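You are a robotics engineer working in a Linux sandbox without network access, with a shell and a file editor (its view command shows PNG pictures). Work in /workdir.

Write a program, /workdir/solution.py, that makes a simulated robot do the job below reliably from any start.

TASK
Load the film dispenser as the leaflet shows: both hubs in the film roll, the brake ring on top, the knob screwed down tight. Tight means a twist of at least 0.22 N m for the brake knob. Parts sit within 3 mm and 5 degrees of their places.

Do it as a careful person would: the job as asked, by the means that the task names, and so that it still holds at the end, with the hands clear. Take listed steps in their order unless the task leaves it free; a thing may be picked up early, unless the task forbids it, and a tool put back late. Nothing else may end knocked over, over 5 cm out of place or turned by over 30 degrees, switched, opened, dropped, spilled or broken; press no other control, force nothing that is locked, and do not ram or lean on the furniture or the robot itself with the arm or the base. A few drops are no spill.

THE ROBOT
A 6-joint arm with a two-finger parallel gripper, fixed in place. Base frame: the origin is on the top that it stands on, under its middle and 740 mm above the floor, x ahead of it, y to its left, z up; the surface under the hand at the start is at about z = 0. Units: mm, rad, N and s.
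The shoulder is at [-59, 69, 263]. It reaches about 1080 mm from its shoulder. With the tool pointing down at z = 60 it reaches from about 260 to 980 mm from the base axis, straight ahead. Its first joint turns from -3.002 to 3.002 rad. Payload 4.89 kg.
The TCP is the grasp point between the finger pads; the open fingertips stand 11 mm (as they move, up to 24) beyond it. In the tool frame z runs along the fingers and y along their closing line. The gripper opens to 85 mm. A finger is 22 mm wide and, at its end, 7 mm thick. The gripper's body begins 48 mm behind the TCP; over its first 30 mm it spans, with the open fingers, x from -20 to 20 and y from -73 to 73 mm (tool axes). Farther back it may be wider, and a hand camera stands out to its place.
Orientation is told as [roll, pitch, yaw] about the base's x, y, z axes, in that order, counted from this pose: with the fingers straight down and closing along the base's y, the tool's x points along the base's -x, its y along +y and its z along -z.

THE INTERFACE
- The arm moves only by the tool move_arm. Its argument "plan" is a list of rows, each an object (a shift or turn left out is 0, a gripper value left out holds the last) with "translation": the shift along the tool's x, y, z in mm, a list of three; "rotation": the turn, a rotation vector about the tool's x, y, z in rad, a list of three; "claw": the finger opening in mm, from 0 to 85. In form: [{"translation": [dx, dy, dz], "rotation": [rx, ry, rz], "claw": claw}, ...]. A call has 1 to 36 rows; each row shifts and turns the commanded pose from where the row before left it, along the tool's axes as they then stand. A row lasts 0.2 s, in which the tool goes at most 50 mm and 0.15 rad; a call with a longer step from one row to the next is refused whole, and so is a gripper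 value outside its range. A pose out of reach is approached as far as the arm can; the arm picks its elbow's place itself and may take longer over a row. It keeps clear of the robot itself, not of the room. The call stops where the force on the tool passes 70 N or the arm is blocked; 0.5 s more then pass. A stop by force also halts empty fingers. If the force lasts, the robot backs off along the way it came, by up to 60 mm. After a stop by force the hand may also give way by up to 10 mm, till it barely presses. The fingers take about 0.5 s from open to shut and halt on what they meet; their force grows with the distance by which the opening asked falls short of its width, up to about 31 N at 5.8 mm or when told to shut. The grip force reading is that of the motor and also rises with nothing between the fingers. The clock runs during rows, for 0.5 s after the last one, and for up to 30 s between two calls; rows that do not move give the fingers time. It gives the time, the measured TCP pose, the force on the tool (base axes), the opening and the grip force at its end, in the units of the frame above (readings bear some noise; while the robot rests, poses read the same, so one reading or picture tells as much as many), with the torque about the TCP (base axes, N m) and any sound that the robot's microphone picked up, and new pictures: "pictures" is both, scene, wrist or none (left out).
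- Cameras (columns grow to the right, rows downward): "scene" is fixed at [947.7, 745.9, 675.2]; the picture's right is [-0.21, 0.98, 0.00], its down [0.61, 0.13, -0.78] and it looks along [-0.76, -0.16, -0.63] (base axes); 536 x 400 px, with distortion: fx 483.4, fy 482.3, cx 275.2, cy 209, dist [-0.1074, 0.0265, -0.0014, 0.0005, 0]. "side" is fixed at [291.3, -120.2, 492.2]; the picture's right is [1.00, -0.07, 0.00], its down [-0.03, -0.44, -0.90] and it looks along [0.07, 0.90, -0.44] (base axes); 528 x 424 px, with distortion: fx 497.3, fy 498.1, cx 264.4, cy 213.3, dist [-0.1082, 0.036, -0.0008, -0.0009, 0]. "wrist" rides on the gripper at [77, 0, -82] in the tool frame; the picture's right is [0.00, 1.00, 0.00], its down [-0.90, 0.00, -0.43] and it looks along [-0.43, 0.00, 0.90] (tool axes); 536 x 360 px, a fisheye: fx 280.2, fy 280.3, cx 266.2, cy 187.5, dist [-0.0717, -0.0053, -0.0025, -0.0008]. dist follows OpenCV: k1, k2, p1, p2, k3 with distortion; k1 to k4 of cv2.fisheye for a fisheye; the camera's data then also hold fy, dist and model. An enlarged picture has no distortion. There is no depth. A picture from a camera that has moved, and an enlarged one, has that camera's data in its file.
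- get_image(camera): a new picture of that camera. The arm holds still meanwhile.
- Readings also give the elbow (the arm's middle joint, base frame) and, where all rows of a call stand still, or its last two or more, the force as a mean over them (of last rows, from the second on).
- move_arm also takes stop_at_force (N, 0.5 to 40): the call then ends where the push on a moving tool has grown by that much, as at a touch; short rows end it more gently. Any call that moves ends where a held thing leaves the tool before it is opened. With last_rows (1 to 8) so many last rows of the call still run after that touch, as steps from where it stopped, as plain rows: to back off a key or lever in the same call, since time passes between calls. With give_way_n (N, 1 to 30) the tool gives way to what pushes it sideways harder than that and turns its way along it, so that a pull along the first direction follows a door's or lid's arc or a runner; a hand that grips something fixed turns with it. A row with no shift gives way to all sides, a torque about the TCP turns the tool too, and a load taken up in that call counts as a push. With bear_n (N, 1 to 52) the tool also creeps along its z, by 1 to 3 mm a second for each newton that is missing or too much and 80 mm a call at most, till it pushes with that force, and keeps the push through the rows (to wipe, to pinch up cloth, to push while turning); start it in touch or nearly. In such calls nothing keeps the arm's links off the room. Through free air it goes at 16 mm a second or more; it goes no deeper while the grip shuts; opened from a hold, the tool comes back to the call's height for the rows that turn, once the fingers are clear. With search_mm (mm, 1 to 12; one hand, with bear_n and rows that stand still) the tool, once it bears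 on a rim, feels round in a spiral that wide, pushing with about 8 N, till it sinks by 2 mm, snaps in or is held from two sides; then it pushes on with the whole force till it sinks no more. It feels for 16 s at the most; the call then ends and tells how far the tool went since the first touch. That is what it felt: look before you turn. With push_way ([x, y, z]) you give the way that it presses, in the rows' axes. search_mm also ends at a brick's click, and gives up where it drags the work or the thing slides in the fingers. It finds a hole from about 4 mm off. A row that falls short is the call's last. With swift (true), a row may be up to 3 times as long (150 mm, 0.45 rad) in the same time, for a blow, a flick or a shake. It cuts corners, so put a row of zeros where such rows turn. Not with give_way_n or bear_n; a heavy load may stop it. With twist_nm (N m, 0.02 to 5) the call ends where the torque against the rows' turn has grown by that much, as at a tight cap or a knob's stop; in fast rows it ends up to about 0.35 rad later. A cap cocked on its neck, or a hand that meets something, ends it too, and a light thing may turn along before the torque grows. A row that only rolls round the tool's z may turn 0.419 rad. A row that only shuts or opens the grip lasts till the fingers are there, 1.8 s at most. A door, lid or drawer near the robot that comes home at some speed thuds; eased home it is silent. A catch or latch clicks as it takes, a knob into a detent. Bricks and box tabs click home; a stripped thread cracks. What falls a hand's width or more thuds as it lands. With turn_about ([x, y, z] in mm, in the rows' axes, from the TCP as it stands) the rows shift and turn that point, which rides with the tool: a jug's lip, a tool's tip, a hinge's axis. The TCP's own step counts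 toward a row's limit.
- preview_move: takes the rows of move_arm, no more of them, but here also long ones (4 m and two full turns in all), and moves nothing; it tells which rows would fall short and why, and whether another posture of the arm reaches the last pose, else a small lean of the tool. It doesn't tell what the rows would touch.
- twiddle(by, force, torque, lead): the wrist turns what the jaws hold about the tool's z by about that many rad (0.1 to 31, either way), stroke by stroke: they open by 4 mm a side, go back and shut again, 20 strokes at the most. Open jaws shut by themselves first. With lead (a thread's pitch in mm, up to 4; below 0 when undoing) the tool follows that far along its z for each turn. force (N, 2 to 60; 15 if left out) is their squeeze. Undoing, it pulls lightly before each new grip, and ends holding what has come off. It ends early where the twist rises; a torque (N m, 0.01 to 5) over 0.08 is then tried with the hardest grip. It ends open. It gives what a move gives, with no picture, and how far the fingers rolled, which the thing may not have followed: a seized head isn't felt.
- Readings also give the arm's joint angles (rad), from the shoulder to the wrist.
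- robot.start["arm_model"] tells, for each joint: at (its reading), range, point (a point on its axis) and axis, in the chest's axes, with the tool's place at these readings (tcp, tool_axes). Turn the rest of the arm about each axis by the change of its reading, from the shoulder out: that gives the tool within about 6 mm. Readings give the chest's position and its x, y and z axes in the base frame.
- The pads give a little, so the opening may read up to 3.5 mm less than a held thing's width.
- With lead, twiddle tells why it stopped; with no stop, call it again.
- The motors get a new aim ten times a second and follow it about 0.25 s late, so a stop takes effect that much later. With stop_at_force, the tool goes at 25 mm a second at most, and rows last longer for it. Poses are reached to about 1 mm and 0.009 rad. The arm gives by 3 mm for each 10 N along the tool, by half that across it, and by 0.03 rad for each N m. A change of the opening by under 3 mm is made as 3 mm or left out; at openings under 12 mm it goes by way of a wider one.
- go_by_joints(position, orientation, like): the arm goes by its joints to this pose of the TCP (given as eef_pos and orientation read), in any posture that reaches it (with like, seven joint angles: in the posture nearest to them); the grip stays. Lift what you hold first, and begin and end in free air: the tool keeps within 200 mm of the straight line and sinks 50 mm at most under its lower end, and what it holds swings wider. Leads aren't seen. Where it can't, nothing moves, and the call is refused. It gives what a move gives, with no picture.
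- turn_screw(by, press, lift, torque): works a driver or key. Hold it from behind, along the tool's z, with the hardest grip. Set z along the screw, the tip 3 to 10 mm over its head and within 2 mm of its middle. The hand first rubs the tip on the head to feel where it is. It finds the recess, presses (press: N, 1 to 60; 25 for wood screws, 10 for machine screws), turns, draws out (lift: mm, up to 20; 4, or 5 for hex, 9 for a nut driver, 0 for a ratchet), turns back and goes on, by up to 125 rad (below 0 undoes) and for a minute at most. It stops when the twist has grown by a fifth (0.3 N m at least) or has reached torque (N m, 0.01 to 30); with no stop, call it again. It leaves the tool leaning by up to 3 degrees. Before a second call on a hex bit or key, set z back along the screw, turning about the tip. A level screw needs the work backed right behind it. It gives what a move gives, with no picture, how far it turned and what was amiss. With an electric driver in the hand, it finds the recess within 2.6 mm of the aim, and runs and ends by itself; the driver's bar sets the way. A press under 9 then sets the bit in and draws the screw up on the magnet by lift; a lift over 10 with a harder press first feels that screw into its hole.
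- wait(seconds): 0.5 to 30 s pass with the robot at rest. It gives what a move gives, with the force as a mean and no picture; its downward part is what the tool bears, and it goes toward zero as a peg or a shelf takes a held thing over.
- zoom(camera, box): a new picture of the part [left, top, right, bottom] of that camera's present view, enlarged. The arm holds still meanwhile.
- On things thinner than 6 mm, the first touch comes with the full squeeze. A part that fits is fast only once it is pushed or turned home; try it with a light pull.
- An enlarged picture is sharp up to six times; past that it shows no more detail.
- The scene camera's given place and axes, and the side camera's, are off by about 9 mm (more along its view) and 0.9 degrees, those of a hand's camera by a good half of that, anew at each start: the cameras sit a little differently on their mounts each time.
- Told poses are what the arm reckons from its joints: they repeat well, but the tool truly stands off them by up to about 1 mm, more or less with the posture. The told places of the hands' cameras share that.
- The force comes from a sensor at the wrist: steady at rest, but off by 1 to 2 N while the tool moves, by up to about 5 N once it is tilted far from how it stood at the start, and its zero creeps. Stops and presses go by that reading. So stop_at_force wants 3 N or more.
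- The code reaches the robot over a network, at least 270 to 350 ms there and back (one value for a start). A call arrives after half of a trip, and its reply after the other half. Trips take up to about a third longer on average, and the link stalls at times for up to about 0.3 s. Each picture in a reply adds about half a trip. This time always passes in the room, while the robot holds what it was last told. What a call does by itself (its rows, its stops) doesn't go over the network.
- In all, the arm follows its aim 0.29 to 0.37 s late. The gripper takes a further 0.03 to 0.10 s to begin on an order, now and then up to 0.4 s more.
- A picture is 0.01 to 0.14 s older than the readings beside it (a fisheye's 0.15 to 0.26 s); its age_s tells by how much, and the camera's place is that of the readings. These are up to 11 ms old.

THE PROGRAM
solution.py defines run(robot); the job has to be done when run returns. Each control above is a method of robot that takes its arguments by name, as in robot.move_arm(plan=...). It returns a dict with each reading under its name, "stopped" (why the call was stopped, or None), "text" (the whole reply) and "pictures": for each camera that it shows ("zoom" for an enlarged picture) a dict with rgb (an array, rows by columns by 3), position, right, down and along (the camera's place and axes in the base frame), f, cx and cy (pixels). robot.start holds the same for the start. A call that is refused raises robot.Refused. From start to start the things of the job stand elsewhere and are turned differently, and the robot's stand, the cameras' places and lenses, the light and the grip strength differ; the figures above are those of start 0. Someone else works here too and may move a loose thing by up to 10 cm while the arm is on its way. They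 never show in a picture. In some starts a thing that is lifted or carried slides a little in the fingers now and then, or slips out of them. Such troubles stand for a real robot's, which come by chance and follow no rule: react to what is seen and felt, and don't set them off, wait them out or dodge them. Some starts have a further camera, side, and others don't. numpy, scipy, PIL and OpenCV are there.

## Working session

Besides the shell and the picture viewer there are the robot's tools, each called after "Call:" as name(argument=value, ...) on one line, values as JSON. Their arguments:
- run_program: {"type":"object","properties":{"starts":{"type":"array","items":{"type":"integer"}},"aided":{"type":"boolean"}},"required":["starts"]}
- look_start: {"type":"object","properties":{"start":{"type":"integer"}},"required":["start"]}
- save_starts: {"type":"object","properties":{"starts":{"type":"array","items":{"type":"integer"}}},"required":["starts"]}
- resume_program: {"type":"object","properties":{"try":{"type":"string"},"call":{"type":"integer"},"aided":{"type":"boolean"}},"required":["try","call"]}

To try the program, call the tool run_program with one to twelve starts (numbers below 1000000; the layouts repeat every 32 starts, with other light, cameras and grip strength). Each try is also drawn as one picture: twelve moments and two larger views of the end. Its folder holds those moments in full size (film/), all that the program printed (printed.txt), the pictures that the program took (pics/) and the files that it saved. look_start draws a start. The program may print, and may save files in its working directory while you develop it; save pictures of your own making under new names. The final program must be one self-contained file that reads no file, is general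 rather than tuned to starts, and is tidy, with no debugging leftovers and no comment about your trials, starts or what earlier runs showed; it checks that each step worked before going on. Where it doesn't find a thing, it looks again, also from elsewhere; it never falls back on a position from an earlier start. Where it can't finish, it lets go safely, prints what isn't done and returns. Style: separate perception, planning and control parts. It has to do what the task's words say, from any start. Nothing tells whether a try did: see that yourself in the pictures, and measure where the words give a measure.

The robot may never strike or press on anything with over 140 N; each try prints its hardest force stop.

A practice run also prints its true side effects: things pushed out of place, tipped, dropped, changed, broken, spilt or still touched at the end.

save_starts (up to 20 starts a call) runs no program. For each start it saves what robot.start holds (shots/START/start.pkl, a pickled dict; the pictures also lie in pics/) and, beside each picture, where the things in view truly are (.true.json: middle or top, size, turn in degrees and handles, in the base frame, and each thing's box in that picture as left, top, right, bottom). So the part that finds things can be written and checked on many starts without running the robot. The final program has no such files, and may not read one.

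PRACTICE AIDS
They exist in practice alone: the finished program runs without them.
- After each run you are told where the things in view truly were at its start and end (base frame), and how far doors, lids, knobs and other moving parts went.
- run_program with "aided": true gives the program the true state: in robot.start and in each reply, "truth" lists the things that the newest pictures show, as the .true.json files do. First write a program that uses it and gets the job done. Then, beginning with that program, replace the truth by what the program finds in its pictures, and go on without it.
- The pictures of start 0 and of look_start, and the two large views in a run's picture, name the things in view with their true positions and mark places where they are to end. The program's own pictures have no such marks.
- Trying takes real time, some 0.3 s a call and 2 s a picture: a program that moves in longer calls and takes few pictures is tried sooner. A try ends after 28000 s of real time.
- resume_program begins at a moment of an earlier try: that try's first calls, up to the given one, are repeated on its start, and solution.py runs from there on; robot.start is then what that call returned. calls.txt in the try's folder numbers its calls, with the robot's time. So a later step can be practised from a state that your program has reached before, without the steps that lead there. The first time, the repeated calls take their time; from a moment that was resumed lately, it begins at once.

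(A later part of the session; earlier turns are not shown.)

```bash
cd /workdir && cat dev/src/01_head.py dev/src/02_models.py dev/src/03_fit.py
```

```text
"""Load the film dispenser: black hub, film roll, orange hub, brake ring, brake knob.

Sections: geometry, models of the things and the hand, perception, planning, control, the job.
Units are mm, rad, N and N m. A pose is a 4 x 4 matrix in the robot's base frame.
"""
from contextlib import suppress
from dataclasses import dataclass, field
from functools import cached_property, lru_cache
from itertools import islice, pairwise, product

import cv2
import numpy as np
from scipy import ndimage
from scipy.optimize import least_squares
from scipy.spatial import ConvexHull
from scipy.spatial.transform import Rotation

# ======================================================================================
# Geometry
# ======================================================================================

UP = np.array([0.0, 0.0, 1.0])


def frame(axes=None, origin=(0, 0, 0)):
    """Pose(s) from axes and origin(s); leading dimensions broadcast."""
    axes = np.eye(3) if axes is None else np.asarray(axes)
    origin = np.asarray(origin, float)
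    pose = np.zeros(np.broadcast_shapes(axes.shape[:-2], origin.shape[:-1]) + (4, 4))
    pose[..., :3, :3], pose[..., :3, 3], pose[..., 3, 3] = axes, origin, 1.0
    return pose


def turn(axis, angle):
    """Rotation matrices about the coordinate axis 'x', 'y' or 'z'."""
    angle = np.asarray(angle, float)
    return Rotation.from_euler(axis, angle.reshape(-1, 1)).as_matrix().reshape(angle.shape + (3, 3))


def rotation_vector(axes):
    return Rotation.from_matrix(axes).as_rotvec()


def apply(pose, points):
    """Points (n x 3) carried by one pose, or by each of several."""
    return np.asarray(points, float) @ np.swapaxes(pose[..., :3, :3], -1, -2) + pose[..., None, :3, 3]


def point_of(pose, point):
    return pose[..., :3, :3] @ np.asarray(point, float) + pose[..., :3, 3]


def shifted(pose, shift):
    return frame(pose[..., :3, :3], pose[..., :3, 3] + shift)


def nudged(pose, change):
    """The pose shifted by change[:3] and turned on the spot by change[3:], in base axes."""
    return frame(Rotation.from_rotvec(change[3:]).as_matrix() @ pose[:3, :3], pose[:3, 3] + change[:3])


def length(vectors):
    return np.linalg.norm(vectors, axis=-1)


def apart(poses, other):
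    """How far poses are from another, with turns counted at a hand's length."""
    return length(apply(poses - other, 100 * np.eye(3))).max(axis=-1)


def unit(vectors):
    return vectors / (length(vectors)[..., None] + 1e-12)


def wrapped(angle):
    return (angle + np.pi) % (2 * np.pi) - np.pi


def bearing(vector):
    return np.arctan2(vector[..., 1], vector[..., 0])


def heading(angle):
    """Level unit vector(s) with that bearing."""
    return np.stack([np.cos(angle), np.sin(angle), np.zeros_like(angle)], axis=-1)


def all_round(count):
    return np.arange(count) * 2 * np.pi / count


def tilt_of(pose):
    return float(np.arccos(np.clip(pose[2, 2], -1, 1)))


def tool_axes(yaw, lean):
    """The hand with a level closing line. A positive lean brings its camera to the top."""
    return turn("z", yaw) @ np.diag([-1.0, 1.0, -1.0]) @ turn("y", lean)


def yaw_of(tool):
    return bearing(tool[..., :3, 1]) - np.pi / 2


class Convex:
    """A convex solid, as the cameras see it."""

    def __init__(self, points):
        hull = ConvexHull(points)
        self.points, self.volume = hull.points, hull.volume
        self.facets = hull.equations
        self.planes = np.unique(hull.equations.round(5), axis=0)
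        facet, corner = np.nonzero(hull.neighbors > np.arange(len(hull.neighbors))[:, None])
        self.edge_facets = np.column_stack([facet, hull.neighbors[facet, corner]])
        self.edges = hull.points[hull.simplices[facet[:, None], (corner[:, None] + [1, 2]) % 3]]

    def rim(self, eye):
        """The edges that bound the solid as seen from the eye."""
        facing = (self.facets[:, :3] @ eye + self.facets[:, 3] > 0)[self.edge_facets]
        return self.edges[facing[:, 0] != facing[:, 1]]

    def crosses(self, eye, points, beyond=0.0):
        """Whether the sight line to each point, and so far beyond it, passes through the solid."""
        slope = unit(points - eye) @ self.planes[:, :3].T + 1e-12
        meet = -(self.planes[:, :3] @ eye + self.planes[:, 3] + 0.05) / slope
        enter = np.where(slope < 0, meet, 0.0).max(axis=1)
        leave = np.where(slope > 0, meet, np.inf).min(axis=1)
        return np.minimum(leave, length(points - eye) + beyond) > enter


@dataclass(frozen=True)
class Block:
    """A box whose upright edges may be rounded, up to a cylinder; used for clearances."""
    low: tuple
    high: tuple
    rounding: float = 0.0

    def distance(self, points):
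        low, high = np.array(self.low, float), np.array(self.high, float)
        out = np.abs(points - (low + high) / 2) - (high - low) / 2
        x, y, z = out[..., 0] + self.rounding, out[..., 1] + self.rounding, out[..., 2]
        side = np.hypot(np.maximum(x, 0), np.maximum(y, 0)) + np.minimum(np.maximum(x, y), 0) - self.rounding
        return np.hypot(np.maximum(side, 0), np.maximum(z, 0)) + np.minimum(np.maximum(side, z), 0)

    def raised(self, height):
        return Block(self.low[:2] + (self.low[2] + height,), self.high[:2] + (self.high[2] + height,), self.rounding)

    def corners(self):
        return np.array(list(product(*zip(self.low, self.high))), float)

    def skin(self, spacing):
        """Points spread over the surface."""
        ticks = [np.linspace(a, b, int(np.ceil((b - a) / spacing)) + 1) for a, b in zip(self.low, self.high)]
        points = np.array(list(product(*ticks)))
        points = points[((points == self.low) | (points == self.high)).any(axis=1)]
        core = np.clip(points[:, :2], np.add(self.low[:2], self.rounding), np.subtract(self.high[:2], self.rounding))
        points[:, :2] = core + self.rounding * unit(points[:, :2] - core)
        return points


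def cylinder(radius, bottom, top, x=0.0, y=0.0):
    return Block((x - radius, y - radius, bottom), (x + radius, y + radius, top), radius)


def circle(radius, z, count=48):
    return radius * heading(all_round(count)) + z * UP


def lathe(*profile, y=0.0):
    """A convex solid of revolution from (radius, height) pairs."""
    return Convex(np.vstack([circle(radius, z) for radius, z in profile]) + [0, y, 0])


def loop(points):
    """The edges of the closed line through the points."""
    points = np.asarray(points, float)
    return np.stack([points, np.roll(points, -1, axis=0)], axis=1)


# ======================================================================================
# Models: each thing's frame has its origin under its axis, the right way up
# ======================================================================================

SPINDLE_TOP = 161.0
PLATE_TOP = 14.0
THREAD_PITCH = 1.25
TIGHT_TWIST = 0.22


@dataclass(eq=False)
class Thing:
    name: str
    colours: tuple
    solids: list                 # what bounds it in a picture
    lines: list                  # crisp edges on its faces
    blocks: list                 # what the hand keeps clear of
    rests: tuple = (0.0,)        # tilts at which it can lie
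    period: float = 0.0          # the turn about its axis after which it looks the same; 0 if round
    seat: float = 0.0            # height of its foot in the loaded dispenser
    waist: tuple = ()            # (radius, bottom, top) of the band that it is held by for loading
    girth: tuple = ()            # the same for its widest band, used to turn it over
    releases: tuple = (0.0,)     # tilts at which it can be set down while it is turned upright, the best first
    reversible: bool = False     # both ends are alike
    points: np.ndarray = field(init=False)
    middle: np.ndarray = field(init=False)
    size: float = field(init=False)
    skins: list = field(init=False)

    def __post_init__(self):
        self.points = np.vstack([solid.points for solid in self.solids])
        self.middle = np.average([solid.points.mean(axis=0) for solid in self.solids], axis=0,
                                 weights=[solid.volume for solid in self.solids])
        self.size = float(length(self.points - self.middle).max())
        self.skins = [block.skin(min(12, 1.5 * block.rounding)) for block in self.blocks]

    def resting(self, axes, spot, floor=0.0):
        """Its pose when it lies with these axes on the floor, its middle over the spot."""
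        x, y = spot[:2] - (axes @ self.middle)[:2]
        return frame(axes, (x, y, floor - (self.points @ axes[2]).min()))


def plate_outline(z, inset=0.0):
    corners = [(35, 85, 20), (-35, 85, 20), (-25, -20, 30), (25, -20, 30)]
    return np.vstack([(radius - inset) * heading(np.pi / 2 * (i + np.linspace(0, 1, 6))) + (x, y, z)
                      for i, (x, y, radius) in enumerate(corners)])


def knob_lobes(pair):
    """Two opposite lobes of the knob."""
    angles = pair * np.pi / 3 + np.add.outer([0, np.pi], [-0.41, -0.11, 0, 0.11, 0.41]).ravel()
    radii = np.tile([19.1, 20.75, 21, 20.75, 19.1], 2)[:, None]
    return Convex(np.vstack([heading(angles) * np.minimum(radii, most) + z * UP
                             for most, z in ((19, 7), (21, 9.8), (21, 22), (18, 25))]))


DISPENSER = Thing(
    "film dispenser", ("blue",),
    solids=[Convex(np.vstack([plate_outline(2), plate_outline(13), plate_outline(PLATE_TOP, 1)])),
            lathe((4, PLATE_TOP), (4, 158.5), (3, SPINDLE_TOP)),
            lathe((10.5, 28), (13.9, 33), (15, 81), (13.9, 125), (10.8, 130), y=84)],
    lines=[loop(circle(3, SPINDLE_TOP)), loop([(-35, 43, 14.2), (35, 43, 14.2), (35, 57, 14.2), (-35, 57, 14.2)])],
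    blocks=[Block((-55, -50, 0), (55, 105, PLATE_TOP - 3), 20),      # the fingertips may come right down to the plate
            cylinder(4, 0, SPINDLE_TOP), cylinder(15, 0, 130, y=84)],
    period=2 * np.pi)
BLACK_HUB = Thing(
    "black hub", ("black",),
    solids=[lathe((28, 0), (28, 10)), lathe((18.7, 10), (18.7, 27), (16, 32))],
    lines=[loop(circle(4.5, 32)), loop(circle(6.5, 0))],
    blocks=[cylinder(28, 0, 10), cylinder(18.7, 10, 32)],
    rests=(0.0, 2.07, np.pi), seat=14, waist=(18.7, 10, 27), girth=(28, 0, 10), releases=(0.3, 0.6, 1.8, 2.07))
ROLL = Thing(
    "film roll", ("film", "black"),
    solids=[lathe((22, 0), (27.9, 1), (27.9, 99), (22, 100))],
    lines=[loop(circle(radius, z)) for radius in (20.2, 22) for z in (0, 100)],
    blocks=[cylinder(28, 0, 100)],
    rests=(0.0, np.pi / 2), seat=24, waist=(28, 75, 100), girth=(28, 30, 70), reversible=True)
ORANGE_HUB = Thing(
    "orange hub", ("orange",),
    solids=[lathe((16, 0), (18.7, 5), (18.7, 22)), lathe((25, 22), (25, 33), (24, 34))],
    lines=[loop(circle(4.5, 34)), loop(circle(6.5, 0))],
    blocks=[cylinder(18.7, 0, 22), cylinder(25, 22, 34)],
    rests=(0.0, 1.22, np.pi), seat=102, waist=(25, 22, 33), girth=(25, 22, 33), releases=(0.0, 1.22, 1.57, 1.85))
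RING = Thing(
    "brake ring", ("green",),
    solids=[lathe((18, 0), (18, 10))],
    lines=[loop(circle(5.5, 10)), loop(circle(5.5, 0))],
    blocks=[cylinder(18, 0, 10)],
    rests=(0.0, np.pi / 2), seat=136, waist=(18, 0, 10), girth=(18, 0, 10), releases=(0.0, 0.3, 0.6),
    reversible=True)
KNOB = Thing(
    "brake knob", ("red",),
    solids=[lathe((10, 0), (10, 7)), lathe((18.9, 7), (18.9, 22), (18, 25)), *map(knob_lobes, range(3))],
    lines=[loop(circle(4.3, 25)), loop(circle(18, 25)), loop(circle(5.4, 0)), loop(circle(10, 0))],
    blocks=[cylinder(10, 0, 7), cylinder(21, 7, 25)],
    rests=(0.0, 0.7, np.pi / 2, 2.9, np.pi), period=np.pi / 3, seat=146, waist=(21, 3, 22), girth=(21, 10, 22),
    releases=(0.0, np.pi / 2, 1.75))

PARTS = (BLACK_HUB, ROLL, ORANGE_HUB, RING, KNOB)     # in the leaflet's order


@lru_cache(maxsize=None)
def dispenser_with(count):
    """The dispenser with its first few parts on their seats, as one thing."""
    parts = PARTS[:count]
    return Thing(
        DISPENSER.name, DISPENSER.colours,
        solids=DISPENSER.solids + [Convex(solid.points + part.seat * UP) for part in parts for solid in part.solids],
        lines=DISPENSER.lines + [line + part.seat * UP for part in parts for line in part.lines],
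        blocks=DISPENSER.blocks + [block.raised(part.seat) for part in parts for block in part.blocks],
        period=DISPENSER.period)


# The leaflet's frame has its origin at the middle of its foot; it leans back towards +y and the wall.
LEAFLET_FACE = frame(turn("x", np.pi / 3))
LEAFLET_CARD = Block((-210, 0, -4), (210, 305, 0))
LEAFLET_PROP = Block((-210, 60, 0), (210, 195, 100))
LEAFLET_PRINT = {
    "green": [(-151, 78), (-115, 129)],
    "red": [(-49, 76), (-14, 129), (42, 117), (155, 48)],
    "orange": [(186, 262), (143, 230)],
    "blue": [(-171, 162), (-125, 182), (-116, 256), (28, 30), (87, 57), (126, 100), (181, 100), (127, 27), (186, 27)],
    "black": [(-50, 202), (-15, 261), (-136, 217), (70, 100)],
    "white": [(72, 289), (145, 289), (-180, 99), (-78, 99), (-180, 217), (85, 19), (-118, 156), (18, 100), (16, 217)]}
WALL = Block((-2000, 195, 0), (2000, 2000, 2000))
BENCH = Block((-680, -580, -50), (680, 195, 200))     # where things are sought, in the leaflet's frame

STAND = (Block((-128, -213, 0), (150, 140, 100)), cylinder(80, 100, 345, x=60), cylinder(36, 100, 1200, x=-90, y=-172))

PAD_HALF_WIDTH = 11.0
PAD_LENGTH = 37.5
WIDEST_OPENING = 85.0
WRIST_CAMERA = (77, 0, -82)


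def fingertip(opening):
    """How far the fingertips stand beyond the TCP."""
    return float(np.interp(opening, (0, 37, 50, 60, 85), (24, 23, 21.2, 19, 11)))


@dataclass
class Load:
    """A part in the fingers, with its pose in the tool frame."""
    part: Thing
    pose: np.ndarray


@dataclass
class Hand:
    """The hand in the tool frame, with its solids for hiding and its skin (less the fingers) for clearances."""
    blocks: list
    solids: list
    skin: np.ndarray
    tips: np.ndarray


@lru_cache(maxsize=None)
def hand_model(opening):
    half, tip = opening / 2, fingertip(opening)

    def both_sides(reach, inner, outer, back, front):
        return [Block((-reach, inner, back), (reach, outer, front)),
                Block((-reach, -outer, back), (reach, -inner, front))]

    fingers = (both_sides(PAD_HALF_WIDTH, half, half + 7, tip - PAD_LENGTH, tip)
               + both_sides(PAD_HALF_WIDTH, half, half + 13, tip - PAD_LENGTH, tip - 7))
    body = (both_sides(15, half + 1, half + 31, tip - 58, tip - 37)
            + both_sides(19.5, max(half - 14, 8), max(half + 31, 62), -95, tip - 52)
            + [Block((-19.5, -38, -103), (19.5, 38, -48)), cylinder(37.5, -153, -103), cylinder(42, -242, -153),
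               Block((-54, -20, -121), (-30, 20, -84)),
               Block((37, -6, -130), (66, 6, -111)), Block((65, -12, -116), (99, 12, -84))])
    return Hand(fingers + body, [Convex(block.corners()) for block in fingers + body[:5]],
                np.vstack([block.skin(25) for block in body]), np.vstack([block.corners() for block in fingers]))

# ======================================================================================
< truncated lines 355-390 >
...s of the points; those far outside the lens's field land far outside the picture."""
        local = apply(np.linalg.inv(self.pose), np.reshape(points, (-1, 3)))
        ahead = unit(local)[:, 2] > (0.7 if self.distortion.any() and not self.fisheye else 0.25)
        flat = local[:, :2] / np.where(ahead, local[:, 2], np.inf)[:, None]
        square = (flat ** 2).sum(axis=1, keepdims=True)
        if self.fisheye:
            angle = np.arctan(np.sqrt(square))
            flat = unit(flat) * angle * np.polyval([*self.distortion[::-1], 1], angle ** 2)
        else:
            k1, k2, p1, p2, k3 = self.distortion
            flat = flat * (np.polyval([k3, k2, k1, 1], square) + 2 * flat @ [[p2], [p1]]) + square * [p2, p1]
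        return np.where(ahead[:, None], flat * self.lens.diagonal()[:2] + self.lens[:2, 2], -1e4)

    def rays(self, pixels):
        undistort = cv2.fisheye.undistortPoints if self.fisheye else cv2.undistortPoints
        flat = undistort(np.array(pixels, float).reshape(-1, 1, 2), self.lens, self.distortion)[:, 0]
        return unit(np.column_stack([flat, np.ones(len(flat))])) @ self.pose[:3, :3].T

    def at_height(self, pixels, z):
        """Where the pixels' sight lines come down to that height."""
        rays = self.rays(pixels)
        return self.eye + rays * (z - self.eye[2]) / np.minimum(rays[:, 2:], -1e-3)

    def holds(self, pixels, border=0):
        return ((pixels >= border) & (pixels <= self.shape - 1 - border)).all(axis=-1)

    def scale(self, point):
        """Pixels to a millimetre at that point."""
        sight = point - self.eye
        return self.lens[0, 0] / (length(sight) if self.fisheye else max(sight @ self.pose[:3, 2], length(sight) / 4))

    def sees(self, points, border=0):
        return self.holds(self.project(points), border) & ~self.blocked(points)

    def blocked(self, points):
        hidden = np.zeros(len(points), bool)
        for solid, pose in self.blockers:
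            back = np.linalg.inv(pose)
            hidden |= solid.crosses(point_of(back, self.eye), apply(back, points))
        return hidden

    @cached_property
    def tones(self):
        red, green, blue = np.log(cv2.GaussianBlur(self.rgb.astype(np.float32), (0, 0), 1.0) + 5).transpose(2, 0, 1)
        tones = np.dstack([red - green, blue - green, np.max([red, green, blue], axis=0)])
        greys = tones[(np.abs(tones[..., :2] - (0, -0.04)) < (0.17, 0.2)).all(axis=2)]
        if len(greys) < 100:
            return tones - (0, 0, 5)
        return tones - np.median(greys[greys[:, 2] > np.percentile(greys[:, 2], 90) - 0.6], axis=0)

    def shows(self, colour):
        """One where the picture has that colour, else zero."""
        low, high = COLOURS[colour]
        return ((self.tones > low) & (self.tones < high)).all(axis=2).astype(np.float32)

    def gradients(self, shrink=1):
        """Colour gradients (along columns, along rows) in units of the picture's grain."""
        if shrink not in self._gradients:
            image = np.log(self.rgb.astype(np.float32) + 25)
            image = cv2.resize(image, None, fx=1 / shrink, fy=1 / shrink, interpolation=cv2.INTER_AREA)
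            image = cv2.GaussianBlur(image, (0, 0), 1.0 if shrink == 1 else 0.5)
            image = 2 * image - image.mean(axis=2, keepdims=True)      # hue counts more than shade
            across, down = cv2.Scharr(image, -1, 1, 0) / 32, cv2.Scharr(image, -1, 0, 1) / 32
            grain = float(np.median(length(across))) + 0.001
            self._gradients[shrink] = across / grain, down / grain
        return self._gradients[shrink]


def sample(image, pixels):
    """The image at an (m x n x 2) array of pixels; zero outside."""
    return cv2.remap(image, pixels.astype(np.float32), None, cv2.INTER_LINEAR)


def outline(thing, pose, view, spacing):
    """Visible points of the thing's outline and lines, so many pixels apart: (in its frame, pixels, normals)."""
    eye = point_of(np.linalg.inv(pose), view.eye)
    rims = np.vstack([solid.rim(eye) for solid in thing.solids])
    edges = np.vstack([rims] + thing.lines)
    per_radian = view.scale(point_of(pose, thing.middle)) * length(thing.middle - eye)
    ends = np.cumsum(length(unit(edges[:, 1] - eye) - unit(edges[:, 0] - eye))) * per_radian
    along = np.interp(np.arange(0, ends[-1], spacing), np.r_[0, ends], np.arange(len(ends) + 1))
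    index = np.minimum(along.astype(int), len(ends) - 1)
    way = edges[index, 1] - edges[index, 0]
    points = edges[index, 0] + way * (along - index)[:, None]
    # The rim of a part of one colour does not stand out against the part itself.
    beyond = np.where((index < len(rims)) & (thing in PARTS), np.inf, 0.0)
    bare = ~np.any([solid.crosses(eye, points, beyond) for solid in thing.solids], axis=0)
    points, way = points[bare], way[bare]
    pixels = view.project(apply(pose, points))
    tangents = unit(view.project(apply(pose, points + 0.1 * unit(way))) - pixels)
    seen = np.flatnonzero(view.sees(apply(pose, points), 3))
    seen = seen[np.unique(pixels[seen] // spacing, axis=0, return_index=True)[1]]      # edges that coincide count once
    return points[seen], pixels[seen], tangents[seen, ::-1] * [1, -1]


def edge_offsets(view, pixels, normals, reach):
    """For each outline pixel: the way along its normal to the likeliest edge, and whether there is one."""
    steps = np.arange(-np.ceil(reach) - 1, np.ceil(reach) + 2)
    tangents = normals[:, ::-1] * [1, -1]
    spots = pixels[:, None] + steps[:, None] * normals[:, None]
    across, down = (np.mean([sample(gradient, spots + side * tangents[:, None]) for side in (-3, 0, 3)], axis=0)
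                    for gradient in view.gradients())
    strength, askew = (length(across * way[:, None, :1] + down * way[:, None, 1:]) for way in (normals, tangents))
    before, here, after = strength[:, :-2], strength[:, 1:-1], strength[:, 2:]
    peaks = (here >= before) & (here > after) & (here > 1.8) & (here > 2.5 * askew[:, 1:-1])
    merit = peaks * np.sqrt(here) * np.exp(-(steps[1:-1] / reach) ** 2)
    best = np.arange(len(pixels)), merit.argmax(axis=1)
    bend = np.minimum(before[best] - 2 * here[best] + after[best], -1e-6)
    return steps[1:-1][best[1]] + np.clip(0.5 * (before[best] - after[best]) / bend, -1, 1), peaks[best]


def support(thing, pose, view):
    """The share of the thing's visible outline that has an edge right on it."""
    points, pixels, normals = outline(thing, pose, view, 3)
    if len(points) < 50:
        return 0.0
    offsets, found = edge_offsets(view, pixels, normals, 3.0)
    return float(np.mean(found & (np.abs(offsets) < 1.5)))


def refine(thing, guess, view, slack, reaches=(4.0, 2.5, 1.5, 1.0, 0.6, 0.6)):
    """Draw the outline onto the picture's edges. slack: how far each of the six freedoms may be off."""
    change = np.zeros(6)
    slack = np.asarray(slack, float)
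    probes = np.diag([0.01] * 3 + [1e-4] * 3)
    for reach in reaches:
        pose = nudged(guess, change)
        points, pixels, normals = outline(thing, pose, view, 3)
        if len(points) < 30:
            break
        reach = float(np.clip(reach * view.scale(point_of(pose, thing.middle)), 2.5, 40))
        offsets, found = edge_offsets(view, pixels, normals, reach)
        slopes = np.column_stack([((view.project(apply(nudged(guess, change + probe), points)) - pixels)
                                   * normals).sum(axis=1) / probe.sum() for probe in probes])
        step = np.zeros(6)
        for width in reach * np.array([0.6, 0.4, 0.25, 0.2]):
            weights = 0.3 * found / (1 + ((offsets - slopes @ step) / width) ** 2) ** 2
            step = np.linalg.solve(slopes.T @ (weights[:, None] * slopes) + np.diag(slack ** -2),
                                   slopes.T @ (weights * offsets) - change / slack ** 2)
        change = change + step
    return nudged(guess, change)


class OutlineSearch:
    """Slides outlines over a coarse copy of a picture to where edges run the same way."""
    SHRINK, WAYS = 3, 12

    def __init__(self, view, reach):
        self.view = view
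        self.reach = int(np.clip(reach / self.SHRINK, 2, 70))
        across, down = view.gradients(self.SHRINK)
        self.maps = []
        for x, y, _ in heading(np.arange(self.WAYS) * np.pi / self.WAYS):
            strength = np.maximum(length(across * x + down * y) - 1.5 * length(down * x - across * y), 0)
            near = cv2.dilate((strength / (strength + 6)).astype(np.float32), np.ones((3, 3)))
            self.maps.append(np.pad(cv2.GaussianBlur(near, (0, 0), 1.0), (self.reach, self.reach + 1)))

    def slide(self, thing, pose):
        """(merit, pose) after the best level shift."""
        _, pixels, normals = outline(thing, pose, self.view, 9)
        if len(pixels) < 20:
            return 0.0, pose
        ways = np.round(bearing(normals) / np.pi * self.WAYS).astype(int) % self.WAYS
        side = 2 * self.reach + 1
        merit = sum(self.maps[way][row:row + side, column:column + side]
                    for way, (column, row) in zip(ways, (pixels / self.SHRINK).astype(int))) / (len(pixels) + 10)
        shift = (np.array(np.unravel_index(merit.argmax(), merit.shape))[::-1] - self.reach) * self.SHRINK
        middle = point_of(pose, thing.middle)
        moved = self.view.at_height(self.view.project(middle) + shift, middle[2])[0]
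        return float(merit.max()), shifted(pose, moved - middle)


def colour_share(thing, pose, view):
    """The share of the thing's visible bulk that has its colour."""
    body = max(thing.solids[:2], key=lambda solid: solid.volume).points
    middle = body.mean(axis=0)
    points = apply(pose, np.vstack([middle + share * (body - middle) for share in (0.4, 0.8)]))
    pixels = view.project(points)[view.sees(points)]
    return float(sample(view.shows(thing.colours[0]), pixels[None]).mean()) if len(pixels) else 0.0


def share_in_sight(thing, pose, view):
    return float(view.sees(apply(pose, thing.points)).mean())


@dataclass
class Match:
    pose: np.ndarray
    merit: float

    def __lt__(self, other):
        return self.merit < other.merit


def match(thing, guess, view, slack):
    """The refined pose, with a merit from 0 to 1 for how well the picture's edges bear it out."""
    pose = refine(thing, guess, view, slack)
    at_its_height = np.exp(-((pose[2, 3] - guess[2, 3]) / (9 * slack[2])) ** 2)
    return Match(pose, support(thing, pose, view) * at_its_height)


def matches(thing, guesses, search, slack):
    """The matches that come of the most promising guesses."""
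    slid = sorted((search.slide(thing, guess) for guess in guesses), key=lambda found: -found[0])
    return [match(thing, search.slide(thing, pose)[1], search.view, slack) for _, pose in slid[:6]]


def discounted(thing, found, view):
    """The match, with less merit if the thing's colour is lacking or most of it would be hidden."""
    colour, sight = colour_share(thing, found.pose, view), share_in_sight(thing, found.pose, view)
    return Match(found.pose, found.merit * min(1.0, 0.6 + 4 * colour) * min(1.0, 0.4 + sight))


def attitudes(thing, tilts):
    """The axes that tell apart how the thing looks at these tilts."""
    for tilt in tilts:
        lying = 0 < tilt < np.pi
        spins = np.arange(0, thing.period - 0.01, np.pi / 6 if lying else np.pi / 12) if thing.period else [0.0]
        for yaw, spin in product(all_round(16) if lying else [0.0], spins):
            yield turn("z", yaw) @ turn("y", tilt) @ turn("z", spin)


SURE, FAIR, LIKELY, POOR = 0.8, 0.7, 0.6, 0.4              # merits of a match
STANDING = (10, 10, 1.0, 0.003, 0.003, 0.3)                # slacks: flat on a surface of known height,
LYING = (10, 10, 1.5, 0.04, 0.04, 0.3)                     # on its side,
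ANYHOW = (10, 10, 10, 0.3, 0.3, 0.3)                       # or propped against something


def recognise(thing, view, spot, reach, floors, standing=STANDING):
    """The best match for the thing within reach of the spot, however it lies on one of the floors."""
    search = OutlineSearch(view, reach * view.scale(spot))
    trials = [((0.0,), standing, 0.0)]
    if thing in PARTS:
        trials += [(thing.rests[1:], LYING, LIKELY),
                   (np.arange(0.35, np.pi / 2 if thing.reversible else np.pi, 0.4), ANYHOW, FAIR)]
    best = Match(frame(origin=spot), 0.0)
    for tilts, slack, least in trials:
        guesses = [thing.resting(axes, spot, floor) for axes in attitudes(thing, tilts) for floor in floors]
        found = max(discounted(thing, found, view) for found in matches(thing, guesses, search, slack))
        if found.merit > max(best.merit + 0.08, least):
            best = found
        if best.merit > SURE:
            break
    return best


PLAN_STEP = 6.0
PLAN_GRID = np.dstack(np.meshgrid(np.arange(-500, 1250, PLAN_STEP), np.arange(-1150, 1150, PLAN_STEP), [0.0]))


def from_above(view, image, height):
    """The image laid out on the plan grid, as if all that it shows were at that height."""
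    return sample(image, view.project(PLAN_GRID + height * UP).reshape(PLAN_GRID.shape[:2] + (2,)))


def colour_spots(thing, view):
    """Places where a patch of the thing's colour and size stands out, the likeliest first."""
    spots, merits = [], []
    radius = min(thing.size, 60.0 if thing not in PARTS else 28.0) / PLAN_STEP
    heights = max(thing.solids[0].points[:, 2].mean(), PLATE_TOP + 2), thing.points[:, 2].max()
    for colour, height in zip(thing.colours, heights):
        plan = from_above(view, view.shows(colour), height)
        merit = cv2.GaussianBlur(plan, (0, 0), 0.6 * radius) - cv2.GaussianBlur(plan, (0, 0), 2.2 * radius)
        peaks = (merit > 0.1) & (merit == ndimage.maximum_filter(merit, int(3 * radius)))
        bench_around = cv2.GaussianBlur(from_above(view, view.shows("white"), height), (0, 0), 2.2 * radius)
        spots.append(PLAN_GRID[peaks] + height * UP)
        merits.append(merit[peaks] * (0.1 + bench_around[peaks] ** 2))
    spots = np.vstack(spots)[np.argsort(-np.concatenate(merits))]
    return spots[~view.blocked(spots)]


def find_leaflet(view):
    """The pose at which the leaflet's coloured prints fall on patches of their colours."""
    prints = []
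    for colour, places in LEAFLET_PRINT.items():
        image = view.shows(colour)
        for point in apply(LEAFLET_FACE, [(u, v, 0) for u, v in places]):
            near = cv2.dilate(from_above(view, image, point[2]), np.ones((3, 3)))
            prints.append((point, cv2.GaussianBlur(near, (0, 0), 1.0)))
    best = Match(frame(), 0.0)
    for axes in turn("z", all_round(180)):
        merit = sum(np.roll(plan, -np.round((axes @ point)[1::-1] / PLAN_STEP).astype(int), axis=(0, 1))
                    for point, plan in prints) / len(prints)
        if merit.max() > best.merit:
            best = Match(frame(axes, PLAN_GRID.reshape(-1, 3)[merit.argmax()]), float(merit.max()))
    return best
```

```bash
cd /workdir && cat dev/src/04_eyes.py
```

```text
class Eyes:
    """Takes pictures and finds things in them. Positions come from the wrist camera; fixed cameras give hints."""

    def __init__(self, robot, arm, room):
        self.robot, self.arm, self.room = robot, arm, room
        self.fixed = [camera for camera in robot.start["pictures"] if camera != "wrist"]
        self.finder = View(robot.start["pictures"]["wrist"])
        self.mount = np.linalg.inv(arm.pose) @ self.finder.told
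        self.mount_error = np.eye(4)
        self.standing = (15, 15, 15, 0.03, 0.03, 0.3)      # loose until the mount is calibrated

    def blockers(self, subject):
        return self.room.blockers(subject) + self.arm.blockers(subject)

    def wrist_view(self, picture, subject):
        view = View(picture, self.mount_error)
        view.blockers = self.blockers(subject)
        return view

    def wide(self, camera="wrist", subject=None):
        picture = self.robot.get_image(camera=camera)["pictures"][camera]
        if camera == "wrist":
            return self.wrist_view(picture, subject)
        view = View(picture)
        view.blockers = self.room.blockers(subject)
        return view

    def close_up(self, subject, points, margin):
        """An enlarged wrist picture of the points and a margin round them; None if they are out of view."""
        self.finder.pose = self.arm.pose @ self.mount @ self.mount_error
        pixels = self.finder.project(points)
        pixels = pixels[self.finder.holds(pixels)]
        if len(pixels) < len(points) / 3:
            return None
        border = margin * self.finder.scale(points.mean(axis=0)) + 8
        corners = np.clip([pixels.min(axis=0) - border, pixels.max(axis=0) + border], 0, self.finder.shape)
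        reply = self.robot.zoom(camera="wrist", box=corners.astype(int).ravel().tolist())
        return self.wrist_view(reply["pictures"]["zoom"], subject)

    def confirm(self, thing, pose, reach, least=LIKELY):
        """The thing's pose if it is seen within reach of this one, else None."""
        view = self.close_up(thing, apply(pose, thing.points), reach)
        if view is None:
            return None
        search = OutlineSearch(view, reach * view.scale(point_of(pose, thing.middle)))
        slack = LYING if thing in PARTS and tilt_of(pose) > 0.02 else self.standing
        found = max(match(thing, guess, view, slack) for guess in (pose, search.slide(thing, pose)[1]))
        return found.pose if found.merit > least else None

    def gone(self):
        """The things whose places are in plain sight from here, but which are not there."""
        view, gone = self.wide(), []
        for thing, pose in self.room.places.items():
            view.blockers = self.blockers(thing)
            in_sight = unit(pose[:3, 3] - view.eye) @ view.pose[:3, 2] > 0.7 and share_in_sight(thing, pose, view) > 0.7
            if in_sight and colour_share(thing, pose, view) < 0.4 and self.confirm(thing, pose, 10, POOR) is None:
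                gone.append(thing)
        return gone

    def examine(self, thing, spot, reach=45.0):
        """The best match for the thing within reach of the spot, however it lies."""
        view = self.close_up(thing, spot + thing.size * np.vstack([np.eye(3), -np.eye(3)]), reach)
        if view is None:
            return Match(frame(origin=spot), 0.0)
        return recognise(thing, view, spot, reach, self.room.floors_near(thing, spot), self.standing)

    def spots(self, thing, camera):
        spots = colour_spots(thing, self.wide(camera, thing))
        return spots[self.room.on_bench(spots)]

    def scan(self, thing, *hints):
        """The best match for the thing from here, at a patch of its colour or at a hinted spot."""
        spots, best = self.spots(thing, "wrist"), Match(frame(), 0.0)
        for spot in (*spots[:1], *hints, *spots[1:3]):
            best = max(best, self.examine(thing, spot))
            if best.merit > FAIR:
                break
        return best

    def on_spindle(self, part):
        """The part's pose if it is on the spindle at any height, else None."""
        for top in (part.seat + 9, SPINDLE_TOP):
            guesses = [frame(axes, self.room.spindle + height * UP)
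                       for axes in attitudes(part, (0.0,)) for height in np.arange(part.seat, top, 4)]
            view = self.close_up(part, np.vstack([apply(guesses[end], part.points) for end in (0, -1)]), 8)
            if view is not None:
                found = max(matches(part, guesses, OutlineSearch(view, 0), (1, 1, 4, 0.01, 0.01, 0.3)))
                if found.merit > LIKELY:
                    return found.pose
        return None

    def in_hand(self, load):
        """The load with its pose in the fingers as now seen, or None."""
        part, pose = load.part, self.arm.pose @ load.pose
        view = self.close_up(part, apply(pose, part.points), 12)
        slack = (3, 3, 3, 0.05, 0.05, 0.05)
        found = match(part, pose, view, slack)
        if found.merit < SURE:
            pads = fingertip(self.arm.opening) - 8
            slips = [self.arm.pose @ frame(turn("y", swing), (pads + sag) * UP) @ shifted(load.pose, -pads * UP)
                     for swing, sag in product(np.arange(-0.45, 0.5, 0.15), (0, 5, 10, 15, 20))]
            search = OutlineSearch(view, 12 * view.scale(pose[:3, 3]))
            found = max(found, *matches(part, slips, search, slack))
        return Load(part, np.linalg.inv(self.arm.pose) @ found.pose) if found.merit > LIKELY else None

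    def calibrate(self, looks):
        """Find how the camera truly sits from (tool pose, seen dispenser pose) pairs.

        Gives the dispenser's pose, or None if the looks do not agree.
        """
        marks = np.vstack([DISPENSER.blocks[0].corners(), SPINDLE_TOP * UP, (0, 84, 130)])
        seen = [apply(np.linalg.inv(tool @ self.mount @ self.mount_error) @ pose, marks) for tool, pose in looks]

        def standing_at(x, y, z, yaw):
            return frame(turn("z", yaw), (x, y, z))

        def misfit(values):
            mount, points = self.mount @ nudged(np.eye(4), values[:6]), apply(standing_at(*values[6:]), marks)
            misses = [(unit(apply(np.linalg.inv(tool @ mount), points)) - unit(sight)) * length(sight)[:, None]
                      for (tool, _), sight in zip(looks, seen)]
            return np.r_[np.ravel(misses), values[:3] / 15, values[3:6] / 0.02, values[8] / 0.5]

        first = looks[0][1]
        values = least_squares(misfit, np.r_[np.zeros(6), first[:2, 3], 0, bearing(first[:3, 0])], loss="soft_l1").x
        if np.sqrt(np.mean(misfit(values) ** 2)) > 0.7:
            return None
        self.mount_error, self.standing = nudged(np.eye(4), values[:6]), STANDING
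        return standing_at(*values[6:])
```

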